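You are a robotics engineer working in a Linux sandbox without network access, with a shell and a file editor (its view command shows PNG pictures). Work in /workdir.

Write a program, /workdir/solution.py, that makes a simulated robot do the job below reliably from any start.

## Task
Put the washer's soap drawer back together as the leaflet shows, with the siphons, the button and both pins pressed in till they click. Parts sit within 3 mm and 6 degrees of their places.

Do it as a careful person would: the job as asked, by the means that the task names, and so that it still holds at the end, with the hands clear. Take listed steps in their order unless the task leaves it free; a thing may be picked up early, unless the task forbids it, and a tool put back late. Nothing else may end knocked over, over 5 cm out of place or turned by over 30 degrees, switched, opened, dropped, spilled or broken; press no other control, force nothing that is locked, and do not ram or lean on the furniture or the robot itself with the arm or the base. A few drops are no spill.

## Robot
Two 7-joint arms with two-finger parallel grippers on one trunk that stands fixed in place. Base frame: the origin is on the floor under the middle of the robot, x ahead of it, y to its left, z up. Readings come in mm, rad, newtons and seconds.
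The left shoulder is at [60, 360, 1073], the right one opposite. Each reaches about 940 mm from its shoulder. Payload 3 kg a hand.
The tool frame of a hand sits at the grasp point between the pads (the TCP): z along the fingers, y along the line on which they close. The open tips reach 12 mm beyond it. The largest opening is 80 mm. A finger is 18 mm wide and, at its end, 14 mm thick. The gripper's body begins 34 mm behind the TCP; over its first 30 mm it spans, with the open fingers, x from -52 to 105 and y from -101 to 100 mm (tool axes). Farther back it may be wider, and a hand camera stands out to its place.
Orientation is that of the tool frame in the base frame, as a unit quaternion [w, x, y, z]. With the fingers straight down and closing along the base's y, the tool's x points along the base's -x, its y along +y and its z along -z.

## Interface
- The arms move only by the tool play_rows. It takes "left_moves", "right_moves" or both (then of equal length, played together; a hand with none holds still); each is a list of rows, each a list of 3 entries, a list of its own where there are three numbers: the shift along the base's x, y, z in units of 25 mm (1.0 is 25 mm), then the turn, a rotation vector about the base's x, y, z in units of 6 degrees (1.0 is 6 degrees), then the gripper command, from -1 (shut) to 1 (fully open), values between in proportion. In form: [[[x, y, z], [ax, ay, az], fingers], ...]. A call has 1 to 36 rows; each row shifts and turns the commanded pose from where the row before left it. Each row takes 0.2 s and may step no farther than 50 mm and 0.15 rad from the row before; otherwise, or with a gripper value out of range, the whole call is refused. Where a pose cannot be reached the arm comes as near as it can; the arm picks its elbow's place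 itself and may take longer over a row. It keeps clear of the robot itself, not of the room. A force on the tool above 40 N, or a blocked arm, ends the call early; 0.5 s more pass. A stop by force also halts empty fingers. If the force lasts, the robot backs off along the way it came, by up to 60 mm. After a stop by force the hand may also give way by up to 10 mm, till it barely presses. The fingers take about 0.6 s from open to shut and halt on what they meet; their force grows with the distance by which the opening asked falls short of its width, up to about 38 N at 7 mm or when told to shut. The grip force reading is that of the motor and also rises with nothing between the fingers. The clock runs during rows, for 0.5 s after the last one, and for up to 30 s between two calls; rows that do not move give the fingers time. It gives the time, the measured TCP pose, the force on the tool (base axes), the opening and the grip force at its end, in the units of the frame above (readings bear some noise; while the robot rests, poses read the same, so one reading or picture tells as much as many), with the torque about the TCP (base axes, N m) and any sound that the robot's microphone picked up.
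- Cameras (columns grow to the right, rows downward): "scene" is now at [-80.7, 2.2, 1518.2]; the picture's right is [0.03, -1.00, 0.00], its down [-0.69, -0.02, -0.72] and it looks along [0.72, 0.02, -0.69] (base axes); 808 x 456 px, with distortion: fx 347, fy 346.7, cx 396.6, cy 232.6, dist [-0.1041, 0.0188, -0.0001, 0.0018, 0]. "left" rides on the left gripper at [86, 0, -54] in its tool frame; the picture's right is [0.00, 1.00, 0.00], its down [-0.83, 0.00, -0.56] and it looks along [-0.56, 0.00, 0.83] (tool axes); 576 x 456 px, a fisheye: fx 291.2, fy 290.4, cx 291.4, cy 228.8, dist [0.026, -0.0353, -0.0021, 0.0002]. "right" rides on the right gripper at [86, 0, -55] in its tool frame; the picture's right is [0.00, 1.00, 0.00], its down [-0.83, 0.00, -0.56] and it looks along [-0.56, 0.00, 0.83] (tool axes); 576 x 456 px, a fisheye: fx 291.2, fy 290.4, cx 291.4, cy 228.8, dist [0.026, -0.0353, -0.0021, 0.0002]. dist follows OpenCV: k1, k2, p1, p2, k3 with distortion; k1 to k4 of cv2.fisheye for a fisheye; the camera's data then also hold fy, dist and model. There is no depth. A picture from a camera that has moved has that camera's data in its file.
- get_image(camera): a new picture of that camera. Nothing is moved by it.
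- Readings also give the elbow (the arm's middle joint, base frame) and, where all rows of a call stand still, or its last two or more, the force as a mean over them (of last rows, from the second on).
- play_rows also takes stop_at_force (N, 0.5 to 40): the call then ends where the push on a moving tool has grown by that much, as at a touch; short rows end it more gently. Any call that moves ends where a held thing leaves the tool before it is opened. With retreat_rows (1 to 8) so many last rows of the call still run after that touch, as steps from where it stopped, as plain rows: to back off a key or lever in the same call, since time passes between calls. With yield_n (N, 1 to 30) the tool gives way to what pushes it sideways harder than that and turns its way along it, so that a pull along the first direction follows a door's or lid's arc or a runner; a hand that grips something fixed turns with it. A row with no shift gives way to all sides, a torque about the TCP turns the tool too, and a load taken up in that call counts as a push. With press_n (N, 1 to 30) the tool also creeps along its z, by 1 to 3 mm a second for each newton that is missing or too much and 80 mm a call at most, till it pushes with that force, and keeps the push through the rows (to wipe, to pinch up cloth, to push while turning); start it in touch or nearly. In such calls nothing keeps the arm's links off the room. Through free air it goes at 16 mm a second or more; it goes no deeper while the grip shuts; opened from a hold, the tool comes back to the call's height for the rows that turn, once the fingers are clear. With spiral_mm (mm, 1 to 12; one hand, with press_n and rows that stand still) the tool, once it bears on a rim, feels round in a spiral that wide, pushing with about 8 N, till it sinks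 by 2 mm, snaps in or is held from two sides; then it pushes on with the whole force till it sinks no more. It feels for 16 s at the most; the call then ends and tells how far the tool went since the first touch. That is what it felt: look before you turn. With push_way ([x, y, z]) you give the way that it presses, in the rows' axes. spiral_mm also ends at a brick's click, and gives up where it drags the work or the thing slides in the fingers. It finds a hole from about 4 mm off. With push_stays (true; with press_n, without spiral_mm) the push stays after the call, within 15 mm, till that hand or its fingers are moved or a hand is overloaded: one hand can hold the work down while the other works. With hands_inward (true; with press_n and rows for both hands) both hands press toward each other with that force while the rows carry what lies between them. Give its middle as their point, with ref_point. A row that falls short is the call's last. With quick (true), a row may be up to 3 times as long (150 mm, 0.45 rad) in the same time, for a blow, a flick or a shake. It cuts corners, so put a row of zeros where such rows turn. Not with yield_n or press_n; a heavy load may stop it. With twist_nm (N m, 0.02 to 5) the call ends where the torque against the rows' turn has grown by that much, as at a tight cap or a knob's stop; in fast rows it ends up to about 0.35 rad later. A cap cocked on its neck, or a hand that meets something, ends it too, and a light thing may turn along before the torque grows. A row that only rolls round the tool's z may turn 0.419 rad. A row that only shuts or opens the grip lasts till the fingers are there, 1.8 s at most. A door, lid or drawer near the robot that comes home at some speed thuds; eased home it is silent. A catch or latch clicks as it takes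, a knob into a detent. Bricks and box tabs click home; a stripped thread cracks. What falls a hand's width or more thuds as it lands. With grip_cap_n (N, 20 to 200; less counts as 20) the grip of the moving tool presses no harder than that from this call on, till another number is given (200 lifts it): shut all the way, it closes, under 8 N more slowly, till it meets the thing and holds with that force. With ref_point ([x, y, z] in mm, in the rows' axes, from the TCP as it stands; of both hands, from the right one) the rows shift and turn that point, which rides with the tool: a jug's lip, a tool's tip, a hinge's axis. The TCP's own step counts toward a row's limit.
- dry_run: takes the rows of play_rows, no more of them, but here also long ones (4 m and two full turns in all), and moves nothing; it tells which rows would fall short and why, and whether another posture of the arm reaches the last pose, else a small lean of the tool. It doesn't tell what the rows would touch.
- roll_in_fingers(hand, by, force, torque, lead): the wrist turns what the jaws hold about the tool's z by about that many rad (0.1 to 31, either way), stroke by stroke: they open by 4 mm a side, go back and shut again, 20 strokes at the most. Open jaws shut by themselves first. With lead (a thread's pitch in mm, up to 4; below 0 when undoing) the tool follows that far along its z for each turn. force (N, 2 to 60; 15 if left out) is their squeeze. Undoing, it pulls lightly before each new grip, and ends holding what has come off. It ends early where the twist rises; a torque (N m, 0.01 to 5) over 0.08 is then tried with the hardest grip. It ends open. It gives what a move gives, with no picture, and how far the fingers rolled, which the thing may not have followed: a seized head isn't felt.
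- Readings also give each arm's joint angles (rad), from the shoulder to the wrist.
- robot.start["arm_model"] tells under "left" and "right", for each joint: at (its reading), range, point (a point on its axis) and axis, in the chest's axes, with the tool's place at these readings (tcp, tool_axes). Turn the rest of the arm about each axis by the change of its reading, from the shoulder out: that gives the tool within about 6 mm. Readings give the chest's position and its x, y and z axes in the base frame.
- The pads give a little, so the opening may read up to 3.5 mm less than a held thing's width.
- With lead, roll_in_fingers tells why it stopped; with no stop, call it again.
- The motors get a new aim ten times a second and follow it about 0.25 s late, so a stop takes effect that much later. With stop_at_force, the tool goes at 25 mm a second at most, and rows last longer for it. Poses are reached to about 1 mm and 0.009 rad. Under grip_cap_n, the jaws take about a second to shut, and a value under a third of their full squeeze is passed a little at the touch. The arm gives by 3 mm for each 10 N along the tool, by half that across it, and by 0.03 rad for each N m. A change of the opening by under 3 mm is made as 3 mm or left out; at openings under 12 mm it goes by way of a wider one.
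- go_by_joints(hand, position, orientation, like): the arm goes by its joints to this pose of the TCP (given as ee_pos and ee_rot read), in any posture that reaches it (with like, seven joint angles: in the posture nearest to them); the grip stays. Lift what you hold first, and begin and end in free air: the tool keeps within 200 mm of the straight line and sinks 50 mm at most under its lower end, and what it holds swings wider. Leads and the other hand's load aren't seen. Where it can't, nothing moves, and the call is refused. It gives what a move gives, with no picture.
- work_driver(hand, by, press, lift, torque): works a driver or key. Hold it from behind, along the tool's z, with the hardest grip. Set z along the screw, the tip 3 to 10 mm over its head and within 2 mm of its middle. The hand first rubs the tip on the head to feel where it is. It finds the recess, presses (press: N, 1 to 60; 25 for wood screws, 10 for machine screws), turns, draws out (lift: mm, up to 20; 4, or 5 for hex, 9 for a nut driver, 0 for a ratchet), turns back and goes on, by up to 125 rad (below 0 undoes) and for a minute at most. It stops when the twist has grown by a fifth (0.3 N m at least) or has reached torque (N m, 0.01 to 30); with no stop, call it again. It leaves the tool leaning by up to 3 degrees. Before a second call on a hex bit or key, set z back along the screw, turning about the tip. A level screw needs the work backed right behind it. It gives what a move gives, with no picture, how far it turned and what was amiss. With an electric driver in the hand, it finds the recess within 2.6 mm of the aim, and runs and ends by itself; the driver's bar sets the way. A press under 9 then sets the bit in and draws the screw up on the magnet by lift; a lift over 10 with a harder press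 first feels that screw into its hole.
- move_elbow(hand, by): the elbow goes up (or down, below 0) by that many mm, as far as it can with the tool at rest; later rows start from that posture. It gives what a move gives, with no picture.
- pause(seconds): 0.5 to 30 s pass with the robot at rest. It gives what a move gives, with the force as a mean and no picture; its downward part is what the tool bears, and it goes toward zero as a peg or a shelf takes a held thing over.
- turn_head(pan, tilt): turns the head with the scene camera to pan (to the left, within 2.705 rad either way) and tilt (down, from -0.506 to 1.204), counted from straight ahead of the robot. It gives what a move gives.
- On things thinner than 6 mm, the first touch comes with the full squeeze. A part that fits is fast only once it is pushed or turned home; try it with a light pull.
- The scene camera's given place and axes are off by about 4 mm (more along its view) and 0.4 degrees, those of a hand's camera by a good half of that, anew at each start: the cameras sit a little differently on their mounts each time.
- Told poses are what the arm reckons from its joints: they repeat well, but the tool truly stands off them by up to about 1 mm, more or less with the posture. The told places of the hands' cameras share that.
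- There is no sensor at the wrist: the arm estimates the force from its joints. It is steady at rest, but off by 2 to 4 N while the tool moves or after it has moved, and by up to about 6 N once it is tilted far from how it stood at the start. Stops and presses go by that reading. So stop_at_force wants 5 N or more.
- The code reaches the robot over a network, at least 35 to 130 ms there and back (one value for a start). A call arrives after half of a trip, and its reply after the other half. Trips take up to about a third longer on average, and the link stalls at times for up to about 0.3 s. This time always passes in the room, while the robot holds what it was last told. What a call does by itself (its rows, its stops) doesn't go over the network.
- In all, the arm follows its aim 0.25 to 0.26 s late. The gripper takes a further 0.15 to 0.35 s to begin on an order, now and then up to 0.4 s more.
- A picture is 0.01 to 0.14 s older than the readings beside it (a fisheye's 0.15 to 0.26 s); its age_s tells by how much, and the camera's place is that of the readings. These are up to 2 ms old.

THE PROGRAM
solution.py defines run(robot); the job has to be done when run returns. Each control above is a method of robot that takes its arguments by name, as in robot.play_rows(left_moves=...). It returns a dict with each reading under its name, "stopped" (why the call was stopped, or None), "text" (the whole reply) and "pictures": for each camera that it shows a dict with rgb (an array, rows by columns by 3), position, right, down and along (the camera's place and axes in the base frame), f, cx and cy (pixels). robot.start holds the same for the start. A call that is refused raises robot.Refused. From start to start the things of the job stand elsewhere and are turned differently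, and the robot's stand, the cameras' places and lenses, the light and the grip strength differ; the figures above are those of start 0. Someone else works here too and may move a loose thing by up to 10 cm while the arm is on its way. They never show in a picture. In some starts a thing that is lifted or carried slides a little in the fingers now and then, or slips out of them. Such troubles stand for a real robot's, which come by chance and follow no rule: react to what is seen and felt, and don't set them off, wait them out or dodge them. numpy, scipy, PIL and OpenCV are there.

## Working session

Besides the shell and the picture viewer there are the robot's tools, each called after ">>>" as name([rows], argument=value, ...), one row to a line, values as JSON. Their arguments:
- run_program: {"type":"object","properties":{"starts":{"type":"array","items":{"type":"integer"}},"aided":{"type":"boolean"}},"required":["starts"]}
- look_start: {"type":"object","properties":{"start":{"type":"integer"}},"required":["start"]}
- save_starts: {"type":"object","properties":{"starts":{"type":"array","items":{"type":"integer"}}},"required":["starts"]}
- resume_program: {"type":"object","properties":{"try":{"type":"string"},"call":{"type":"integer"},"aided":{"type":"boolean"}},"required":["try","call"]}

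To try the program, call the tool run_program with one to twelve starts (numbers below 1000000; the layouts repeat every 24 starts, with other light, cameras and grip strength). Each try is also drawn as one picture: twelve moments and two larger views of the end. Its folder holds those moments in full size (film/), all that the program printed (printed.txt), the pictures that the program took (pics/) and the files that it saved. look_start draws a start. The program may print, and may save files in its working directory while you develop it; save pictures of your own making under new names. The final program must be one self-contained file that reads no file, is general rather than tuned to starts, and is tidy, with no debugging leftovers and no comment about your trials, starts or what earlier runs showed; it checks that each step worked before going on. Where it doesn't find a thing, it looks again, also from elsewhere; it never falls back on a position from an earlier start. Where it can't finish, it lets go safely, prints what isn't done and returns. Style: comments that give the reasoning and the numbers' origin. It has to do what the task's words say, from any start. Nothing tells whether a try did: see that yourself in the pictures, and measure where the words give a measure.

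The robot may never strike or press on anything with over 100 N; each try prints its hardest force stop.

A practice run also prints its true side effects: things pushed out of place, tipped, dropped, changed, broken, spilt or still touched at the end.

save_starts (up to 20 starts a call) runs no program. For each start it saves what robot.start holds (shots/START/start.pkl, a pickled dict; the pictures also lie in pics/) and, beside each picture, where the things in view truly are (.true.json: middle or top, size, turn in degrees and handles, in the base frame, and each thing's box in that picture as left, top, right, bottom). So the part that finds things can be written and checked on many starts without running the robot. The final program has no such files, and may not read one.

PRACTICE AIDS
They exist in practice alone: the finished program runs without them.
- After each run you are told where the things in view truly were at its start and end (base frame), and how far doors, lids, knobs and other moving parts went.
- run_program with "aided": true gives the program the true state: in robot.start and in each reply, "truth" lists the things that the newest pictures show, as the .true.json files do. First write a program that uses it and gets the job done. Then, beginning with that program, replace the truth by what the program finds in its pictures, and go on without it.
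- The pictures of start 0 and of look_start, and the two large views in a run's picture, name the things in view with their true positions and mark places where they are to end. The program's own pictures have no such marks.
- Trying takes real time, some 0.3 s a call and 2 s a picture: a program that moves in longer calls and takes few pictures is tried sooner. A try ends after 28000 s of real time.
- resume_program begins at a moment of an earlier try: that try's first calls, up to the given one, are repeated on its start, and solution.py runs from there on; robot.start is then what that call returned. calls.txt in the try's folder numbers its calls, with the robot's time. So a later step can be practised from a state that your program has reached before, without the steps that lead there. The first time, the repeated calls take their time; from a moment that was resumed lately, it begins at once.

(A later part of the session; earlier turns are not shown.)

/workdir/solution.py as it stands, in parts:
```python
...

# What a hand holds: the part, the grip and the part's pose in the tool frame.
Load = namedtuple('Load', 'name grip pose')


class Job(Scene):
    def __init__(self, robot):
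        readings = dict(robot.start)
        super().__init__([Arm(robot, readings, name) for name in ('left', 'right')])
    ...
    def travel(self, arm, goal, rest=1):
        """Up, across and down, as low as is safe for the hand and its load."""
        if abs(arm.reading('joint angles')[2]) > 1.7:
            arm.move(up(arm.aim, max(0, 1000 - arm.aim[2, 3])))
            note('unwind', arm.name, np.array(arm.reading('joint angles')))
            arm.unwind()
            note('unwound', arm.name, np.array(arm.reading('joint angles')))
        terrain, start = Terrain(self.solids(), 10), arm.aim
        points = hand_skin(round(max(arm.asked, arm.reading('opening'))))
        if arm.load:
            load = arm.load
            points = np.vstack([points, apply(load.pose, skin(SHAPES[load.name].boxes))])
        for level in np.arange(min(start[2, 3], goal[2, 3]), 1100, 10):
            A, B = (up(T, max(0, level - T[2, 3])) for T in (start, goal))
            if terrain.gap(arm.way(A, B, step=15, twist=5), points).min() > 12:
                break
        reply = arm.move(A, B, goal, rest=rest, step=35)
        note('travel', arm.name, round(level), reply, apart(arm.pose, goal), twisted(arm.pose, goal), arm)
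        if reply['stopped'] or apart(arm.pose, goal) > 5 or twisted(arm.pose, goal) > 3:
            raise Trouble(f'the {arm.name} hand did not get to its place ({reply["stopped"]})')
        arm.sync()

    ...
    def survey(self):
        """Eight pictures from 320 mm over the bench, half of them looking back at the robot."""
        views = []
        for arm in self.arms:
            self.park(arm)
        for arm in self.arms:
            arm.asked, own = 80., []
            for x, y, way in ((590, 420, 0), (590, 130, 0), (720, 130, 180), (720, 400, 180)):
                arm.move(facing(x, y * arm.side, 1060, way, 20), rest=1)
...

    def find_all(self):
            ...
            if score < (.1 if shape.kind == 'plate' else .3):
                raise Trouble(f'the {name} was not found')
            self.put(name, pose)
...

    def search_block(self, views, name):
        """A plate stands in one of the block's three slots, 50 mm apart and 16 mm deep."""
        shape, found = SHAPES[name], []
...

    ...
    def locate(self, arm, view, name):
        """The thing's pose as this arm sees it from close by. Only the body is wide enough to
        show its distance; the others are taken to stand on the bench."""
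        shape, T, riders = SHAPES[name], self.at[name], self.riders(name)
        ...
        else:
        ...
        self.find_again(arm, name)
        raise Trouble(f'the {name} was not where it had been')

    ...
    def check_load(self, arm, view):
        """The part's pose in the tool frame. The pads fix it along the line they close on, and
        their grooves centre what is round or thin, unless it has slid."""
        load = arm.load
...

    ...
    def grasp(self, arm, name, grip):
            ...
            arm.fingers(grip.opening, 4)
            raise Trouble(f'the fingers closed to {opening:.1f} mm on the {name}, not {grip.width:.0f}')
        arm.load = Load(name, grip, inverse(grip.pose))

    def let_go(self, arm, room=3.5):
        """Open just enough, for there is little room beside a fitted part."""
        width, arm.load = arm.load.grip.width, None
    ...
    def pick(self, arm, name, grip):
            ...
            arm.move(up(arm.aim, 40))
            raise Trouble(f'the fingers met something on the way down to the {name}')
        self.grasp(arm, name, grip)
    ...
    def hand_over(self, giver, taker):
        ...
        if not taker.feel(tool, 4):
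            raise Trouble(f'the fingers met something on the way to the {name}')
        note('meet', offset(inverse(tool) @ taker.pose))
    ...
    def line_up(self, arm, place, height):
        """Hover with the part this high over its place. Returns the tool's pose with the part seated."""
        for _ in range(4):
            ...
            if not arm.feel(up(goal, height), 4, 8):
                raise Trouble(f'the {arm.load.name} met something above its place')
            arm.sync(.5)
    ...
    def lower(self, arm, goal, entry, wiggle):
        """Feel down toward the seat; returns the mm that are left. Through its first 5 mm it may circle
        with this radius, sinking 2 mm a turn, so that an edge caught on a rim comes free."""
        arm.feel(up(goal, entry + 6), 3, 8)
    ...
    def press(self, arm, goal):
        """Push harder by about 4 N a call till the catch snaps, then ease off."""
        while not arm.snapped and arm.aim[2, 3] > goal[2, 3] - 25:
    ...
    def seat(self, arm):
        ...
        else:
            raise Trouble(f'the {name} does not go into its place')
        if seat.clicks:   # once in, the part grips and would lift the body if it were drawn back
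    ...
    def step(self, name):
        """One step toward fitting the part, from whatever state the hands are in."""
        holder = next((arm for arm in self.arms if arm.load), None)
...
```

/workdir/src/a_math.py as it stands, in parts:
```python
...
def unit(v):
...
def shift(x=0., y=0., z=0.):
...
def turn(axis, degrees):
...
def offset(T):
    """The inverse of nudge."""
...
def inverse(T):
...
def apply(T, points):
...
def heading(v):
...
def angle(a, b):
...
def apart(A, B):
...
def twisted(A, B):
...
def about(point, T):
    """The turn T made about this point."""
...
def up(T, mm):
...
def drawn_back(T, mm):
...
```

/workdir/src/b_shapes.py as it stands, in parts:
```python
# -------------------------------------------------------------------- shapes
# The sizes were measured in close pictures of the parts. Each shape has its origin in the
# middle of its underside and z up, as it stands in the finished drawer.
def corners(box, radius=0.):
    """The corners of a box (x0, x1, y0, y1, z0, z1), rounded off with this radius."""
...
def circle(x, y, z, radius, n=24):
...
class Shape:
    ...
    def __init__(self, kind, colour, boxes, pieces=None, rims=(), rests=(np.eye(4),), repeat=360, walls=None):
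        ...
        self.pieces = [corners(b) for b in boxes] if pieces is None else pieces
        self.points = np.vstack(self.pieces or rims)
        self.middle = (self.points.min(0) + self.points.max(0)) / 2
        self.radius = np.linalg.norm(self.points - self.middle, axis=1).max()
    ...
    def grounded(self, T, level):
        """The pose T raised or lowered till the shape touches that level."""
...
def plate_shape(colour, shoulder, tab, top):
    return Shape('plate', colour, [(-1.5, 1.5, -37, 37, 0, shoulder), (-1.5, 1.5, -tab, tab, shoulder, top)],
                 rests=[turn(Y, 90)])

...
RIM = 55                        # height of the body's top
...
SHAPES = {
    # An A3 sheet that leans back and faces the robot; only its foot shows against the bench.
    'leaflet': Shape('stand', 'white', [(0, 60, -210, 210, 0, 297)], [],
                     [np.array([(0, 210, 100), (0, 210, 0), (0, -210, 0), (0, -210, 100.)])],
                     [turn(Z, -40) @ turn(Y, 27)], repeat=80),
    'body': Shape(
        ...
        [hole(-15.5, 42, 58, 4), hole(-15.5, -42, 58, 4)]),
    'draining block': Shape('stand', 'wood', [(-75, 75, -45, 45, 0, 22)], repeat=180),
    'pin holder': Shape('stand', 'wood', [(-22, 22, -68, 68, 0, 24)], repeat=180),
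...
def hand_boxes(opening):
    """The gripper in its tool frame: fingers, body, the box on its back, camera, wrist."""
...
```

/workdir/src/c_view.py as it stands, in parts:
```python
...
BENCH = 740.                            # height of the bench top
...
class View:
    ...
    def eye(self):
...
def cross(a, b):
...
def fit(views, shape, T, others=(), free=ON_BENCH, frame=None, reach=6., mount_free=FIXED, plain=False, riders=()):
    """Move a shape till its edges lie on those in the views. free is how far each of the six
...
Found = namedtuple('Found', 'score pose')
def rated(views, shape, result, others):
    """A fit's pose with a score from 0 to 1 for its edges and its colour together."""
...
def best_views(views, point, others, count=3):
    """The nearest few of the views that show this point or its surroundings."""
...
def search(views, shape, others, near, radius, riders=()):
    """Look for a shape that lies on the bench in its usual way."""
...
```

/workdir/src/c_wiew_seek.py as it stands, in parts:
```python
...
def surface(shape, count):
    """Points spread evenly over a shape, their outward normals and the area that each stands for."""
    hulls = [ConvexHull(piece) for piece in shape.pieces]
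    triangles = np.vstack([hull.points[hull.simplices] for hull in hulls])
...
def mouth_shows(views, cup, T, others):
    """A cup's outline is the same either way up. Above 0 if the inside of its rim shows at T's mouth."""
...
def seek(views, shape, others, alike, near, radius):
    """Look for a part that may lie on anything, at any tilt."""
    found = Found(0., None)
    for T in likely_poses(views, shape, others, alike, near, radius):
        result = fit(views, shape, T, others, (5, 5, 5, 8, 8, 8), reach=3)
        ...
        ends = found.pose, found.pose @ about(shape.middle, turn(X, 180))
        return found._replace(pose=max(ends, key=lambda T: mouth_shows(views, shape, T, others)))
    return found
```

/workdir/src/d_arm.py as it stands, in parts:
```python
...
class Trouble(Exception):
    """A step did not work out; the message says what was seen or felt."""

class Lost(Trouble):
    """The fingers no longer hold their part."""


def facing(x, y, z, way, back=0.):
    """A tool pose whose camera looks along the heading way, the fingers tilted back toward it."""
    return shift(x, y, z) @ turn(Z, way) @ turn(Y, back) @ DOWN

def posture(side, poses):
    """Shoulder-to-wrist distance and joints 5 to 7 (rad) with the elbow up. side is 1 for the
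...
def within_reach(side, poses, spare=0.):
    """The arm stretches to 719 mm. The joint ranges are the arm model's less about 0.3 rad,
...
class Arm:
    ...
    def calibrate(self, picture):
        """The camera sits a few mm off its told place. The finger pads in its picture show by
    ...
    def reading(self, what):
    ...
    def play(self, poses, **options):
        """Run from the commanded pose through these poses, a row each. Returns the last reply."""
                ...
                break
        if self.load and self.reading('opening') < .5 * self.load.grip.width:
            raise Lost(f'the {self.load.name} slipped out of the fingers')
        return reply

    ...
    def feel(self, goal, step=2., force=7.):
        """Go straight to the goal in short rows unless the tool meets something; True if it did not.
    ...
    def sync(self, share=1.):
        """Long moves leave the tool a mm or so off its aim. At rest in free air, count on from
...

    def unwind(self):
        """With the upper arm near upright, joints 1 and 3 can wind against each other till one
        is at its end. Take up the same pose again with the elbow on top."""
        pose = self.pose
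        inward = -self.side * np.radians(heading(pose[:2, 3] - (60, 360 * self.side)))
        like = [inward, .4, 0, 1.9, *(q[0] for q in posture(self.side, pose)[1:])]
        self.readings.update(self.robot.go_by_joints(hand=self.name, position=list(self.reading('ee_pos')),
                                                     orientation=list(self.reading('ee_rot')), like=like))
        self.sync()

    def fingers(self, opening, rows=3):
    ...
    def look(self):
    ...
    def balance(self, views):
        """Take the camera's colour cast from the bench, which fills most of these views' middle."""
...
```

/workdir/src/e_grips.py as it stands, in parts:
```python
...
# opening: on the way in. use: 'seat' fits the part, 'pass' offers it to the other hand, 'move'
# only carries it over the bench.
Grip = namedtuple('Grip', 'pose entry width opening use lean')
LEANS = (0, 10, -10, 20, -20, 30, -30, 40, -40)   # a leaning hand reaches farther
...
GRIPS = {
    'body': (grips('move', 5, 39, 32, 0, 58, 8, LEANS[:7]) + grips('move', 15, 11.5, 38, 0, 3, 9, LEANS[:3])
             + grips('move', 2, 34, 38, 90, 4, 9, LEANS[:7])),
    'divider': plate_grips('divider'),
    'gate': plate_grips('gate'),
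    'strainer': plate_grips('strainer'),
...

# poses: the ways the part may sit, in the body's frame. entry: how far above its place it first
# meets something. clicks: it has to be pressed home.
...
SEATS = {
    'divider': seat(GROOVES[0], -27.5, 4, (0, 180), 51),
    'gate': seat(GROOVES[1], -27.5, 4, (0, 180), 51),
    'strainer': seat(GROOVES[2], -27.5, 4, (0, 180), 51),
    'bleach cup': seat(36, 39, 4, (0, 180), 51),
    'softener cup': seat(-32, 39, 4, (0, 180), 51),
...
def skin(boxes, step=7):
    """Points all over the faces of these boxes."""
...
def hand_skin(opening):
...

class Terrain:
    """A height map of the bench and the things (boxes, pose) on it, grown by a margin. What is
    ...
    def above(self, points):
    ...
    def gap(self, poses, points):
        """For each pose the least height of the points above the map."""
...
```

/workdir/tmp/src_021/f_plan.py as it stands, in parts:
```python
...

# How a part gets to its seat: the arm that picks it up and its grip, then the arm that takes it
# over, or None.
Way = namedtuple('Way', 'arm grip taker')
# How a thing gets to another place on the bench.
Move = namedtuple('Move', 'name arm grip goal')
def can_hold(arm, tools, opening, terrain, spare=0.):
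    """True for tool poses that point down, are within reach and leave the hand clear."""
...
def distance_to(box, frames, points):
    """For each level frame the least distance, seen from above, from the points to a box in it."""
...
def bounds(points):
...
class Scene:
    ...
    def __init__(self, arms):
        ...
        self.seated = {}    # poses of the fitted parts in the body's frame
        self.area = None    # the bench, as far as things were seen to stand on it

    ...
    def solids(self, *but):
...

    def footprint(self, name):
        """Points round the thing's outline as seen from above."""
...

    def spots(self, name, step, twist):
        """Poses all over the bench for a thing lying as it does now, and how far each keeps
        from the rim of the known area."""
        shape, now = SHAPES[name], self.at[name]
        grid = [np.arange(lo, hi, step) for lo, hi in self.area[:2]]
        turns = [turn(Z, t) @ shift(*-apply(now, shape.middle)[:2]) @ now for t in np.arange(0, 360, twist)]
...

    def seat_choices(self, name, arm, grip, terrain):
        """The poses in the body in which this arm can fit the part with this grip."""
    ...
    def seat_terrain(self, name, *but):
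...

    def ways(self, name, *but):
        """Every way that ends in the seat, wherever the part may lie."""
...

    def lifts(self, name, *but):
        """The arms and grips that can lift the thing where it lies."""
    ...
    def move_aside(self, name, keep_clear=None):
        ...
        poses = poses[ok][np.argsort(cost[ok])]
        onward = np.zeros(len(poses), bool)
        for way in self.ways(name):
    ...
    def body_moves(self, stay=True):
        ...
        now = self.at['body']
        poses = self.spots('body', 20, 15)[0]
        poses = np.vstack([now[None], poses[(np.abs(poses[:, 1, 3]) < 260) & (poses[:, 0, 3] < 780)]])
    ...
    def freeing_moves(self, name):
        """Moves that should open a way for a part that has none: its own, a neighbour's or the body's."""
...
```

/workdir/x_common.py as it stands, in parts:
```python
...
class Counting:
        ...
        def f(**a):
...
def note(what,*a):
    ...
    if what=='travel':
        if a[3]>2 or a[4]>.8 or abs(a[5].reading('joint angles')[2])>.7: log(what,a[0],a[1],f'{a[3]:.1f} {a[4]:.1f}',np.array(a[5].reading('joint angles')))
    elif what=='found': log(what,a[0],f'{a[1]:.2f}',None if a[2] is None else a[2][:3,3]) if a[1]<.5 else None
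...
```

```bash
cd /workdir; python - <<'EOF'
def sub(f,a,b,n=1):
    s=open(f).read(); assert s.count(a)>=1,(f,a); assert n==0 or s.count(a)==n,(f,a,s.count(a)); open(f,'w').write(s.replace(a,b))
A,B,C,S,D,E,F,G=['src/'+x for x in 'a_math.py b_shapes.py c_view.py c_wiew_seek.py d_arm.py e_grips.py f_plan.py g_job.py'.split()]
sub(B,'''        self.points = np.vstack(self.pieces or rims)
''','''        self.solid = self.pieces if kind in ('peg', 'cup') else [corners(b) for b in boxes]
        self.points = np.vstack(self.pieces or rims)
''')
sub(B,'''(-1.5, 1.5, -tab, tab, shoulder, top)],
                 rests=[turn(Y, 90)])''','''(-1.5, 1.5, -tab, tab, shoulder, top)])''')
sub(S,"for piece in shape.pieces]","for piece in shape.solid]")
sub(S,'''    """Look for a part that may lie on anything, at any tilt."""
    found = Found(0., None)
''','''    """Look for a part that may lie on anything, at any tilt."""
    found = Found(0., None) if shape.kind == 'plate' else search(views, shape, others, near, radius)
''')
sub(S,'''mouth_shows(views, shape, T, others)))
    return found''','''mouth_shows(views, shape, T, others)))
    if shape.kind == 'peg' and found.score:   # of its equal poses, the one with x down, as in rests
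        return found._replace(pose=found.pose @ turn(Z, heading(-found.pose[2])))
    return found''')
# arm
sub(D,'''class Lost(Trouble):
    """The fingers no longer hold their part."""
''','''class Lost(Trouble):
    """The fingers no longer hold the part; place is where it was held last."""

    def __init__(self, name, place):
        super().__init__(f'the {name} slipped out of the fingers')
        self.name, self.place = name, place
''')
sub(D,'''        if self.load and self.reading('opening') < .5 * self.load.grip.width:
            raise Lost(f'the {self.load.name} slipped out of the fingers')
''','''        if self.load and ('left the tool' in reply['text'] or self.reading('opening') < .5 * self.load.grip.width):
            (name, _, pose), self.load = self.load, None
            raise Lost(name, apply(self.pose @ pose, SHAPES[name].middle))
''')
sub(D,'''    def unwind(self):
        """With the upper arm near upright, joints 1 and 3 can wind against each other till one
        is at its end. Take up the same pose again with the elbow on top."""
        pose = self.pose
        inward = -self.side * np.radians(heading(pose[:2, 3] - (60, 360 * self.side)))
        like = [inward, .4, 0, 1.9, *(q[0] for q in posture(self.side, pose)[1:])]
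        self.readings.update(self.robot.go_by_joints(hand=self.name, position=list(self.reading('ee_pos')),
                                                     orientation=list(self.reading('ee_rot')), like=like))
        self.sync()
''','''    def unwind(self, pose):
        """With the upper arm near upright, joints 1 and 3 can wind against each other till one
        is at its end. Take up this pose afresh, with the elbow on top."""
        inward = -self.side * np.radians(heading(pose[:2, 3] - (60, 360 * self.side)))
        like = [inward, .4, 0, 1.9, *(q[0] for q in posture(self.side, pose)[1:])]
        orientation = np.roll(Rotation.from_matrix(pose[:3, :3]).as_quat(), 1)
        try:
            self.readings.update(self.robot.go_by_joints(hand=self.name, position=pose[:3, 3].tolist(),
                                                         orientation=orientation.tolist(), like=like))
        except self.robot.Refused as refusal:
            raise Trouble(f'the {self.name} arm cannot get there: {refusal}') from None
        self.sync()
''')
# grips
sub(E,'''# poses: the ways the part may sit''','''
def pinches(shape, T):
    """Grips for a part that lies anyhow at T, on any two opposite faces, the firmest first."""
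    points, normals, area = surface(shape, 4000)
    lines = [Z, *(turn(Z, t)[:3, 1] for t in range(0, 180, 15 if shape.kind == 'peg' else 90))]
    found = []
    for y, lean in itertools.product([y for y in lines if abs(y @ T[2, :3]) < .6], range(-45, 46, 15)):
        down = unit(y * (y @ T[2, :3]) - T[2, :3])
        frame = np.eye(4)
        frame[:3, :3] = turn(y, lean)[:3, :3] @ np.array([np.cross(y, down), y, down]).T
        p, square = points @ frame[:3, :3], normals @ y
        for x in p[:, 0].mean() + np.arange(-5, 6) * min(shape.radius / 5, 8):
            strip = np.abs(p[:, 0] - x) < 9
            if strip.sum() < 20:
                continue
            # The palm lies 46 mm behind the finger tips, and the pads are 17 mm long.
            first, last = p[strip, 2].min() + 2, min(p[strip, 2].max() - .1, p[:, 2].min() + 43)
            for tips in np.linspace(first, last, max(0, min(7, int((last - first) / 3 + 2)))):
                passed = strip & (p[:, 2] < tips)
                lo, hi = p[passed, 1].min(), p[passed, 1].max()
                faces = [p[passed & (p[:, 2] > tips - 17) & (square * side > .97) & (np.abs(p[:, 1] - at) < 1)]
                         for side, at in ((-1, lo), (1, hi))]
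                touch = min(map(len, faces)) * area
                if touch < 12 or hi - lo > 75 or np.linalg.norm((faces[0].mean(0) - faces[1].mean(0))[::2]) > 4:
                    continue
                at = np.vstack(faces).mean(0)
                cost = (np.linalg.norm(at - p.mean(0)) / 6 + abs(at[0] - x) / 3 + abs(lean) / 30 + 4 * abs(y @ T[2, :3])
                        - min(touch, 60) / 20 - min(tips - at[2], 6) + max(0, hi - lo - 68) / 3)
                for flip, clear in itertools.product((0, 180), (6, 3)):
                    pose = frame @ shift(x, (lo + hi) / 2, tips - 12) @ turn(Z, flip)
                    found.append((cost - clear / 2, Grip(pose, pose, hi - lo, min(80, hi - lo + 2 * clear), 'pinch', lean)))
    return [grip for _, grip in sorted(found, key=lambda f: f[0])]


# poses: the ways the part may sit''')
sub(E,"'move'\n# only carries it over the bench.","'move'\n# only carries it over the bench, 'pinch' takes it from wherever it fell.")
sub(E,'''class Terrain:''','''def hands_clear(given, taken, tool):
    """True if a hand at the pose tool in the other's frame can come in and shut, and the other open."""
    boxes = np.vstack([hand_boxes(given.width), hand_boxes(min(80, given.width + 20))[:6]]) + [-2, 2]
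    for back, opening in ((0, taken.width), (0, taken.opening), (20, taken.opening), (45, taken.opening)):
        points = apply(drawn_back(tool, back), hand_skin(round(opening)))[:, None]
        if ((points > boxes[..., 0]) & (points < boxes[..., 1])).all(-1).any():
            return False
    return True


class Terrain:''')
# plan
sub(F,'''# How a part gets to its seat: the arm that picks it up and its grip, then the arm that takes it
# over, or None.
Way = namedtuple('Way', 'arm grip taker')
''','''# What a hand holds: the part, the grip and the part's pose in the tool frame.
Load = namedtuple('Load', 'name grip pose')
# An arm and a grip to take a thing with.
Way = namedtuple('Way', 'arm grip')
# How a part changes hands: the giver's tool pose, the taker's grip and the turn about the part's axis to it.
Meeting = namedtuple('Meeting', 'tool grip roll')
''')
sub(F,'''        self.area = None    # the bench''','''        self.missing = {}   # where to look for the things whose pose is not known
        self.area = None    # the bench''')
sub(F,'''    def footprint(self''','''    def walls(self, *but):
        return [(SHAPES[n].walls, self.pose(n)) for n in [*self.at, *self.seated] if n not in but]

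    def other(self, arm):
        return self.arms[self.arms[0] is arm]

    def put(self, name, pose):
        """Note a thing's place, without the height error of the arm that saw it if it stands as usual."""
        self.missing.pop(name, None)
        self.at[name] = pose
        if not self.astray(name):
            self.at[name] = self.lowered(name)

    def lowered(self, name):
        return SHAPES[name].grounded(self.at[name], BENCH + 6 * (SHAPES[name].kind == 'plate'))

    def astray(self, name):
        """True unless the part is on the bench, or a plate in the block, and the usual way up."""
        T = self.at[name]
        return name in SEATS and (angle(T[2, :3], SHAPES[name].rests[0][2, :3]) > 5 or apart(T, self.lowered(name)) > 2.5)

    def footprint(self''')
s=open(F).read()
i,j=s.index("    def spots("),s.index("    def seat_choices(")
s=s[:i]+'''    def spots(self, name, now, step, twist):
        """Poses all over the bench for a thing lying as it does at now, and how far each keeps
        from the rim of the known area."""
        shape = SHAPES[name]
        grid = [np.arange(lo, hi, step) for lo, hi in self.area[:2]]
        turns = [turn(Z, t) @ shift(*-apply(now, shape.middle)[:2]) @ now for t in np.arange(0, 360, twist)]
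        poses = (np.array([shift(*p) for p in itertools.product(*grid)])[:, None] @ turns).reshape(-1, 4, 4)
        p = corners(bounds(shape.points)) @ poses[:, :2, :3].transpose(0, 2, 1) + poses[:, None, :2, 3]
        inside = np.minimum(p - self.area[:2, 0], self.area[:2, 1] - p).min((1, 2))
        return poses[inside > 10], inside[inside > 10]

    def roomy_spots(self, name, now, keep_clear=None):
        """The free ones among the spots, those with most room round them and near to now first."""
        shape = SHAPES[name]
        poses, inside = self.spots(name, now, 25, 30)
        level = shift(*-apply(now, shape.middle)[:2]) @ now
        outline, frames = bounds(apply(level, shape.points)), poses @ inverse(level)
        room = distance_to(outline, frames, np.vstack([self.footprint(n) for n in self.at if n != name]))
        ok = (room > 15) & (Terrain(self.solids(name)).above(frames[:, :3, 3]) >= -BENCH)
        if keep_clear is not None:
            ok &= distance_to(outline, frames, keep_clear) > 25
        cost = (np.linalg.norm(frames[:, :2, 3] - apply(now, shape.middle)[:2], axis=1) / 8
                - np.minimum(room, 90) - np.minimum(inside, 50))
        return poses[ok][np.argsort(cost[ok])]

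'''+s[j:]
i,j=s.index("    def ways("),s.index("    def lifts(")
s=s[:i]+'''    def setters(self, name, *but):
        """The arms and grips that can fit the part."""
        terrain = self.seat_terrain(name, *but)
        return [Way(arm, grip) for grip in GRIPS[name] if grip.use == 'seat' for arm in self.arms
                if len(self.seat_choices(name, arm, grip, terrain))]

    def ways(self, name, *but):
        """Every way to pick the part up that ends in its seat, wherever it may lie."""
        direct = self.setters(name, *but)
        return direct + [Way(arm, grip) for grip in GRIPS[name] if grip.use == 'pass'
                         for arm in self.arms if any(way.arm is not arm for way in direct)]

    def way(self, name):
        """The plainest way from where the part lies, or None."""
        if self.astray(name):
            return self.way_from_anywhere(name)
        terrain = Terrain(self.solids(name))
        for way in self.ways(name):
            if can_hold(way.arm, self.at[name][None] @ way.grip.entry, way.grip.opening, terrain)[0]:
                return way

    def way_from_anywhere(self, name):
        """For a part that fell: the grip that fits it, else one that the other hand can take it
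        from, else any by which it can be laid down in the open."""
        terrain, setters, T = Terrain(self.walls(name), 2), self.setters(name), self.at[name]

        def free(arm, grip):
            return can_hold(arm, np.array([drawn_back(T @ grip.entry, mm) for mm in (0, 15, 30)]), grip.opening, terrain).all()

        for way in setters:
            if free(*way):
                return way
        fallback = None
        for grip, arm in itertools.product(pinches(SHAPES[name], T), self.arms):
            if free(arm, grip):
                if self.meeting(arm, Load(name, grip, inverse(grip.pose)), setters):
                    return Way(arm, grip)
                fallback = fallback or Way(arm, grip)
        return fallback

    def meeting(self, giver, load, setters):
        """How the other hand can take the load with a grip that fits it, or None. A lying peg is
        best taken across the giver's grip, for then the two pairs of pads square it both ways."""
        grips = [way.grip for way in setters if way.arm is not giver and np.allclose(way.grip.entry, way.grip.pose)]
        for roll in [turn(Z, t) for t in ((90, 0, 45, 135) if SHAPES[load.name].kind == 'peg' else (0,))]:
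            for lean in sorted({abs(grip.lean) for grip in grips}):
                found = [(cost, Meeting(tool, grip, roll)) for grip in grips if abs(grip.lean) == lean
                         and hands_clear(load.grip, grip, load.pose @ roll @ grip.pose)
                         for cost, tool in self.meeting_place(giver, load.pose @ roll @ grip.pose)]
                if found:
                    return min(found, key=lambda f: f[0])[1]

    def meeting_place(self, giver, taken):
        """Yields the cost and pose of the giver's tool, if there is one, that lets the other tool
        stand at taken in its frame: each wrist on its own side, low over a free part of the bench."""
        wrists = np.array([-250 * Z, apply(taken, -250 * Z)])
        left = giver.side * unit(wrists[0] - wrists[1])
        ahead = unit(np.cross(left, wrists.mean(0) + 1))
        frame = np.eye(4)
        frame[:3, :3] = ahead, left, np.cross(ahead, left)
        terrain = Terrain(self.solids(), 15)
        places = np.array(list(itertools.product(range(420, 681, 20), range(-160, 161, 20), range(820, 971, 25))))
        below = places[:, 2] - terrain.above(places[:, None] + circle(0, 0, 0, 40, 12)).min(1)
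        cost = places[:, 2] + 3 * below + np.abs(places[:, 1]) / 8 + 3 * np.maximum(0, self.area[0, 0] + 70 - places[:, 0])
        turns = [turn(Y, t) @ frame for t in range(0, 360, 30)]
        turns = [R for R in turns if max(R[2, 2], (R @ taken)[2, 2]) < .2]
        tools = np.array([shift(*p) for p in places])[:, None] @ turns
        tools, cost = tools.reshape(-1, 4, 4), np.repeat(cost, len(turns))
        ok = np.ones(len(tools), bool)
        for side, poses in ((giver.side, tools), (-giver.side, tools @ taken), (-giver.side, tools @ drawn_back(taken, 100))):
            ok &= within_reach(side, poses, 20)
            cost = cost + 200 * poses[:, 2, 2] + 10 * np.abs(posture(side, poses)[3] + .8)
        for i in np.flatnonzero(ok)[np.argsort(cost[ok])]:
            if terrain.gap([tools[i], tools[i] @ taken], hand_skin(30)).min() > 15:
                yield cost[i], tools[i]
                return

'''+s[j:]
i,j=s.index("        shape, now = SHAPES[name], self.at[name]\n        poses, inside"),s.index("        onward = np.zeros")
s=s[:i]+'''        poses, terrain = self.roomy_spots(name, self.at[name], keep_clear), Terrain(self.solids(name))
'''+s[j:]
s=s.replace("self.spots('body', 20, 15)","self.spots('body', now, 20, 15)")
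open(F,'w').write(s)
EOF
cat > src/g_job.py <<'EOF'
# ------------------------------------------------------------------- the job

class Job(Scene):
    def __init__(self, robot):
        readings = dict(robot.start)
        super().__init__([Arm(robot, readings, name) for name in ('left', 'right')])
        for arm in self.arms:
            arm.calibrate(robot.start['pictures'][arm.name])

    @property
    def holder(self):
        return next((arm for arm in self.arms if arm.load), None)

    # -- moving through free air

    def travel(self, arm, goal, rest=1):
        """Up, across and down, as low as is safe for the hand and its load."""
        terrain = Terrain(self.solids(), 10)
        points = hand_skin(round(max(arm.asked, arm.reading('opening'))))
        if arm.load:
            points = np.vstack([points, apply(arm.load.pose, skin(SHAPES[arm.load.name].boxes))])
        for again in (False, True):
            if again or abs(arm.reading('joint angles')[2]) > 1.7:
                arm.move(up(arm.aim, max(0, 1000 - arm.aim[2, 3])), rest=1)
                note('unwind', arm.name, again, np.array(arm.reading('joint angles')))
                arm.unwind(up(goal, max(0, 960 - goal[2, 3])) if again else arm.pose)
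            for level in np.arange(min(arm.aim[2, 3], goal[2, 3]), 1100, 10):
                A, B = (up(T, max(0, level - T[2, 3])) for T in (arm.aim, goal))
                if terrain.gap(arm.way(A, B, step=15, twist=5), points).min() > 12:
                    break
            reply = arm.move(A, B, goal, rest=rest, step=35)
            note('travel', arm.name, round(level), reply, apart(arm.pose, goal), twisted(arm.pose, goal), arm)
            arm.sync()
            if apart(arm.pose, goal) < 5 and twisted(arm.pose, goal) < 3:
                return
        raise Trouble(f'the {arm.name} hand did not get to its place ({reply["stopped"]})')

    def park(self, arm):
        place = facing(400, 520 * arm.side, 1060, 0)
        if apart(arm.pose, place) > 10:
            self.travel(arm, place, 0)

    # -- looking

    def survey(self):
        """Eight pictures from 320 mm over the bench, half of them looking back at the robot."""
        views = []
        for arm in self.arms:
            self.park(arm)
        for arm in self.arms:
            arm.asked, own = 0. if arm.load else 80., []
            for x, y, way in ((590, 420, 0), (590, 130, 0), (720, 130, 180), (720, 400, 180)):
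                arm.move(facing(x, y * arm.side, 1060, way, 20), rest=1)
                own.append(arm.look())
            arm.balance(own)
            views += own
            self.park(arm)
        return views

    def find_all(self):
        views = self.survey()
        for name, shape in SHAPES.items():
            score, pose = (self.search_block(views, name) if shape.kind == 'plate' else
                           search(views, shape, self.solids(), (750, 40), 640))
            note('found', name, score, pose)
            if score < (.1 if shape.kind == 'plate' else .3):
                raise Trouble(f'the {name} was not found')
            self.put(name, pose)
        self.area = bounds(np.vstack([self.footprint(n) for n in self.at]))

    def search_block(self, views, name):
        """A plate stands in one of the block's three slots, 50 mm apart and 16 mm deep."""
        shape, found = SHAPES[name], []
        for x in (-50, 0, 50):
            T = self.at['draining block'] @ shift(x, 0, 6)
            if not any(apart(T, other) < 15 and SHAPES[n].kind == 'plate' for n, other in self.at.items()):
                best = best_views(views, apply(T, shape.middle), [])
                result = fit(best, shape, T, self.solids(), (1.5, 5, .7, .3, 1, .5), T, reach=4)
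                found.append(rated(best, shape, result, self.solids()))
        return max(found, key=lambda f: f.score)

    def hiders(self, arm, *but):
        load = arm.load
        return self.walls(*but) + ([(SHAPES[load.name].boxes, arm.pose @ load.pose)] if load else [])

    def riders(self, name):
        return [(SHAPES[n], pose) for n, pose in self.seated.items() if name == 'body']

    def lose(self, name, place):
        """The body stays on the map, since the fitted parts hang on its pose."""
        self.missing[name] = place
        if name != 'body':
            self.at.pop(name, None)
            self.seated.pop(name, None)

    def locate(self, arm, view, name):
        """The thing's pose as this arm sees it from close by. Only the body is wide enough to
        show its distance; the others are taken to be at the height that is known."""
        shape, T, riders, astray = SHAPES[name], self.at[name], self.riders(name), self.astray(name)
        others = self.hiders(arm, name, *(self.seated if riders else ()))
        if astray:
            result = fit([view], shape, T, others, (3, 3, .1, 0, 0, 3), reach=3, plain=True)
        elif shape.kind == 'plate':
            result = fit([view], shape, T, others, (3, 5, .7, .5, 1.5, 2), T, reach=5)
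        else:
            result = fit([view], shape, T, others, (30, 30, .1, 0, 0, 30), reach=6, riders=riders)
        if name == 'body':
            result = fit([view], shape, result.pose, others, (30, 30, 1, 0, 0, 30), reach=1.5, riders=riders)
        note('locate', name, view, result, T, others)
        if result.rough < (.4 if astray else .6):
            self.lose(name, apply(T, shape.middle))
            raise Trouble(f'the {name} was not where it had been')
        self.put(name, result.pose)
        return result.pose

    def look_round(self, arm, place):
        """Four pictures from all sides, 250 mm over the bench, as nearly over the place as the arm can."""
        self.park(self.other(arm))
        arm.asked, terrain = 0. if arm.load else 80., Terrain(self.solids(), 15)
        for x, y in np.linspace(place[:2], (500, 200 * arm.side), 20):
            tools = np.array([facing(x, y, 930, way) for way in range(0, 360, 30)])
            tools = tools[can_hold(arm, tools, 80, terrain, 10)]
            if len(tools) >= 8:
                break
        views = []
        for tool in tools[np.argsort(posture(arm.side, tools)[3])[np.linspace(0, len(tools) - 1, 4).astype(int)]]:
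            self.travel(arm, tool)
            views.append(arm.look())
        return views

    def find_again(self, name):
        """Look round the place where a thing was last. It may have been moved by 10 cm or have
        fallen; if it is not there, it may have rolled anywhere."""
        shape, place = SHAPES[name], self.missing[name]
        arm = self.holder or self.arms[int(place[1] < 0)]
        views = self.look_round(arm, place)
        alike = [(SHAPES[n].boxes, self.pose(n)) for n in [*self.at, *self.seated] if SHAPES[n].colour == shape.colour]
        found = (search(views, shape, self.solids(name, *self.seated), place, 130, self.riders(name)) if name == 'body' else
                 seek(views, shape, self.walls(), alike, place, 160))
        note('again', name, found, views, self, place)
        if found.score < .3:
            found = search(self.survey(), shape, self.solids(name, *(self.seated if name == 'body' else ())), (750, 40), 640)
            if found.score:
                self.missing[name] = apply(found.pose, shape.middle)
            raise Trouble(f'the {name} was not found')
        self.put(name, found.pose)

    def check_load(self, arm, *views):
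        """The part's pose in the tool frame. The pads fix it along the line they close on, and
        their grooves centre what is round or thin, unless it has slid."""
        load = arm.load
        shape, T = SHAPES[load.name], arm.pose @ load.pose
        free = {'peg': (0, 0, 3, 0, 0, 0), 'cup': (.1, 0, 3, .1, .1, 5),
                'plate': (.5, 0, 3, .3, 2, .3)}.get(shape.kind, (3, .1, 3, .2, 3, .2))
        if load.grip.use != 'seat':
            free = (4, .5, 3, 1.5, 6, 2) if load.grip.use == 'pinch' else (4, .2, 2, .5, 4, 1)
        best = fit(views, shape, T, free=free, frame=arm.pose, reach=4, plain=True)
        note('load', load.name, views[-1], best, T, arm.pose)
        if best.share < .7:
            rigid = shape.kind == 'peg' and load.grip.use == 'seat'
            slid = max((fit(views, shape, up(arm.pose @ turn(Y, pitch) @ load.pose, -sag), reach=5, frame=arm.pose,
                            free=free if rigid else np.maximum(free, (3, 0, 5, 0, 6, 0)), plain=True)
                        for sag in (-3, 3, 8) for pitch in ((0,) if rigid else (0, -9, 9))), key=lambda f: f.share)
            if slid.share > best.share + .15 and slid.count > 30:
                best = slid
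                note('load', load.name, views[-1], best, T, arm.pose)
                arm.load = load._replace(pose=inverse(arm.pose) @ best.pose)
        return inverse(arm.pose) @ best.pose if best.share > .4 and best.count > 30 else load.pose

    # -- handling

    def grasp(self, arm, name, grip):
        opening = arm.fingers(0, 5)
        note('grasp', name, opening, grip.width)
        if not max(1.5, grip.width - 4) < opening < grip.width + 2:
            arm.fingers(grip.opening, 4)
            raise Trouble(f'the fingers closed to {opening:.1f} mm on the {name}, not {grip.width:.0f}')
        arm.load = Load(name, grip, inverse(grip.pose))

    def let_go(self, arm, room=3.5):
        """Open just enough, for there is little room beside a fitted part."""
        width, arm.load = arm.load.grip.width, None
        arm.fingers(width + 2 * room, 4)

    def pick(self, arm, name, grip):
        """Look from close above with the fingers out of the way, then feel down to the grip. A
        pinch goes 1 mm farther, till the tips touch, for it may have only 3 mm to bear on."""
        self.park(self.other(arm))
        back = drawn_back if self.astray(name) else up
        hovers = [back(self.at[name] @ grip.entry, mm) for mm in range(50, 101, 10)]
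        arm.asked = 80.
        self.travel(arm, hovers[np.argmax(Terrain(self.solids()).gap(hovers, hand_skin(80)) > 0)])
        tool = self.locate(arm, arm.look(), name) @ grip.entry
        arm.asked = grip.opening
        arm.fingers(grip.opening, 2)
        arm.move(back(tool, 35), step=8, rest=1)
        arm.sync()
        try:
            if (not (arm.feel(back(tool, 4), 4) and arm.feel(back(tool, -(grip.use == 'pinch')), 1.5))
                    and apart(arm.pose, tool) > 2.5):
                note('touch', arm.readings, arm.pose, tool)
                raise Trouble(f'the fingers met something on the way down to the {name}')
            self.grasp(arm, name, grip)
        except Trouble:
            arm.move(back(arm.aim, 40), step=10)
            self.lose(name, apply(self.at[name], SHAPES[name].middle))
            raise
        if name != 'body':
            del self.at[name]
        arm.move(up(arm.aim, 20), step=7)

    def carry(self, move):
        name, arm, grip, goal = move
        self.pick(arm, name, grip)
        self.at.pop(name, None)
        tool = goal @ grip.pose
        self.travel(arm, up(tool, 15))
        self.check_load(arm, arm.look())
        arm.feel(up(tool, -.5))
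        self.put(name, goal)
        self.let_go(arm, (grip.opening - grip.width) / 2)
        arm.move(up(arm.aim, 50), step=15, rest=1)
        self.locate(arm, arm.look(), name)

    def lay_down(self, arm):
        """Put whatever the hand holds on a free part of the bench, to be taken afresh from there."""
        name, grip, held = arm.load
        shape, terrain = SHAPES[name], Terrain(self.solids())
        self.park(self.other(arm))
        tilts = [facing(560, 100 * arm.side, 0, 0, lean) @ held for lean in (0, 15, 30, -15)]
        now = shape.grounded(min(tilts, key=lambda T: apply(shape.grounded(T, 0), shape.middle)[2]), BENCH)
        tools = self.roomy_spots(name, now)[:2000] @ inverse(held)
        tools = tools[can_hold(arm, up(tools, 15), min(80, grip.width + 20), terrain, 60)]
        if not len(tools):
            raise Trouble(f'there is no room to put the {name} down')
        self.travel(arm, up(tools[0], 25))
        arm.feel(up(tools[0], -3))
        self.let_go(arm, 10)
        self.lose(name, apply(tools[0] @ held, shape.middle))
        arm.move(up(arm.aim, 60), step=15)

    def hand_over(self, giver, meeting):
        taker, name, grip = self.other(giver), giver.load.name, meeting.grip
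        self.park(taker)
        self.travel(giver, meeting.tool)
        views = [giver.look()]
        tool = giver.pose @ self.check_load(giver, *views) @ meeting.roll @ grip.pose
        taker.asked = grip.opening
        self.travel(taker, drawn_back(tool, 100))
        try:
            taker.move(drawn_back(tool, 50), step=20, rest=1)
            taker.sync()
            if giver.load.grip.use == 'pinch':
                tool = giver.pose @ self.check_load(giver, *views, taker.look()) @ meeting.roll @ grip.pose
                taker.move(drawn_back(tool, 35), step=8)
            if not taker.feel(tool, 4):
                raise Trouble(f'the fingers met something on the way to the {name}')
            note('meet', offset(inverse(tool) @ taker.pose))
            self.grasp(taker, name, grip)
        except Trouble:
            taker.move(drawn_back(taker.aim, 100), step=15)
            raise
        self.let_go(giver, 10)
        giver.move(drawn_back(giver.aim, 20), step=10, rest=1)
        if SHAPES[name].kind == 'peg':
            self.check_tilt(taker, giver.look())
        giver.move(drawn_back(giver.aim, 60), step=20)
        self.park(giver)

    def check_tilt(self, arm, view):
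        """A short head can sit askew between the pads, which only a view from the side shows."""
        load = arm.load
        pivot = arm.pose @ shift(z=6.5)
        result = fit([view], SHAPES[load.name], arm.pose @ load.pose, [(hand_boxes(load.grip.width), arm.pose)],
                     (2, .5, 1, 0, 6, 0), pivot, reach=3, plain=True)
        pitch = offset(inverse(pivot) @ result.pose @ inverse(load.pose) @ shift(z=6.5))[4]
        note('tilt', load.name, view, result, arm.pose @ load.pose, arm.pose)
        if result.share > .5 and abs(pitch) > 2:
            arm.load = load._replace(pose=about(6.5 * Z, turn(Y, pitch)) @ load.pose)

    def line_up(self, arm, place, height):
        """Hover with the part this high over its place. Returns the tool's pose with the part seated."""
        for _ in range(4):
            view = arm.look()
            goal = self.locate(arm, view, 'body') @ place @ inverse(self.check_load(arm, view))
            miss = offset(inverse(arm.pose) @ up(goal, height))
            note('miss', miss)
            if np.abs(miss).max() < 2:
                break
            if not arm.feel(up(goal, height), 4, 8):
                raise Trouble(f'the {arm.load.name} met something above its place')
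            arm.sync(.5)
        return goal

    def lower(self, arm, goal, entry, wiggle):
        """Feel down toward the seat; returns the mm that are left. Through its first 5 mm it may circle
        with this radius, sinking 2 mm a turn, so that an edge caught on a rim comes free."""
        arm.feel(up(goal, entry + 6), 3, 8)
        arm.sync(.5)
        arm.feel(up(goal, entry + 3), 3, 8)
        note('down', arm, goal)
        heights = np.arange(entry + 3, entry - 5.1, -.25 if wiggle else -1.3)
        path = [shift(*wiggle * np.array([np.cos(h * np.pi), np.sin(h * np.pi)]), h) @ goal for h in heights]
        if not arm.play(path, stop_at_force=12 if wiggle else 7)['stopped'] and arm.feel(up(goal, 4), 4, 10):
            arm.feel(up(goal, -2), 1.2, 8)
        note('down', arm, goal)
        return arm.pose[2, 3] - goal[2, 3]

    def press(self, arm, goal):
        """Push harder by about 4 N a call till the catch snaps, then ease off."""
        while not arm.snapped and arm.aim[2, 3] > goal[2, 3] - 25:
            stopped = arm.move(up(arm.aim, -2), step=1, rest=1)['stopped']
            note('press', arm, goal)
            if stopped:
                break
        arm.move(up(arm.aim, max(0, arm.pose[2, 3] - arm.aim[2, 3] - 1)), step=4)

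    def seat(self, arm, choices):
        name, grip, _ = arm.load
        seat = SEATS[name]
        place = min(choices, key=lambda p: abs(posture(arm.side, self.at['body'] @ p @ grip.pose)[3][0] + .8))
        low = max(seat.entry, RIM - place[2, 3]) + 10
        self.park(self.other(arm))
        self.travel(arm, up(self.at['body'] @ place, max(low + 12, 82 - place[2, 3])) @ inverse(arm.load.pose))
        arm.snapped = False
        for wiggle in (0, 1.2, 2, 1.2):
            goal = self.line_up(arm, place, low)
            if self.lower(arm, goal, seat.entry, wiggle) < (seat.entry - 6.5 if seat.clicks else min(5, seat.entry / 2)):
                break
            arm.move(up(arm.aim, goal[2, 3] + low - arm.aim[2, 3]), step=6, rest=1)
            arm.sync()
        else:
            raise Trouble(f'the {name} does not go into its place')
        if seat.clicks:   # once in, the part grips and would lift the body if it were drawn back
            self.press(arm, goal)
        self.let_go(arm)
        self.seated[name] = place
        arm.move(up(arm.aim, 50), step=15, rest=1)
        note('snapped', arm.snapped) if seat.clicks else 0
        note('seated', name, arm, self)

    def go_on(self, arm, name):
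        """The next step with a thing in the hand."""
        load = arm.load
        if load.name == name and load.grip.use == 'seat':
            choices = self.seat_choices(name, arm, load.grip, self.seat_terrain(name))
            if len(choices):
                return self.seat(arm, choices)
        elif load.name == name and (meeting := self.meeting(arm, load, self.setters(name))):
            return self.hand_over(arm, meeting)
        self.lay_down(arm)

    def step(self, name, afresh):
        """One step toward fitting the part, from whatever state the hands are in."""
        if self.missing:
            self.find_again(next(iter(self.missing)))
        elif self.holder:
            self.lay_down(self.holder) if afresh else self.go_on(self.holder, name)
        elif way := self.way(name):
            note('way', name, way)
            self.pick(way.arm, name, way.grip)
        else:
            for move in self.freeing_moves(name):
                self.carry(move)

    def install(self, name):
        """A grip that has failed twice is given up for a new one."""
        failures = 0
        for _ in range(24):
            try:
                self.step(name, failures >= 2)
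            except Lost as lost:
                note('TROUBLE', lost)
                self.lose(lost.name, lost.place)
            except Trouble as trouble:
                note('TROUBLE', trouble)
                failures += not self.missing
            failures *= self.holder is not None
            if name in self.seated:
                return
        raise Trouble(f'the {name} could not be fitted')


EOF
```

```text
(no output)
```

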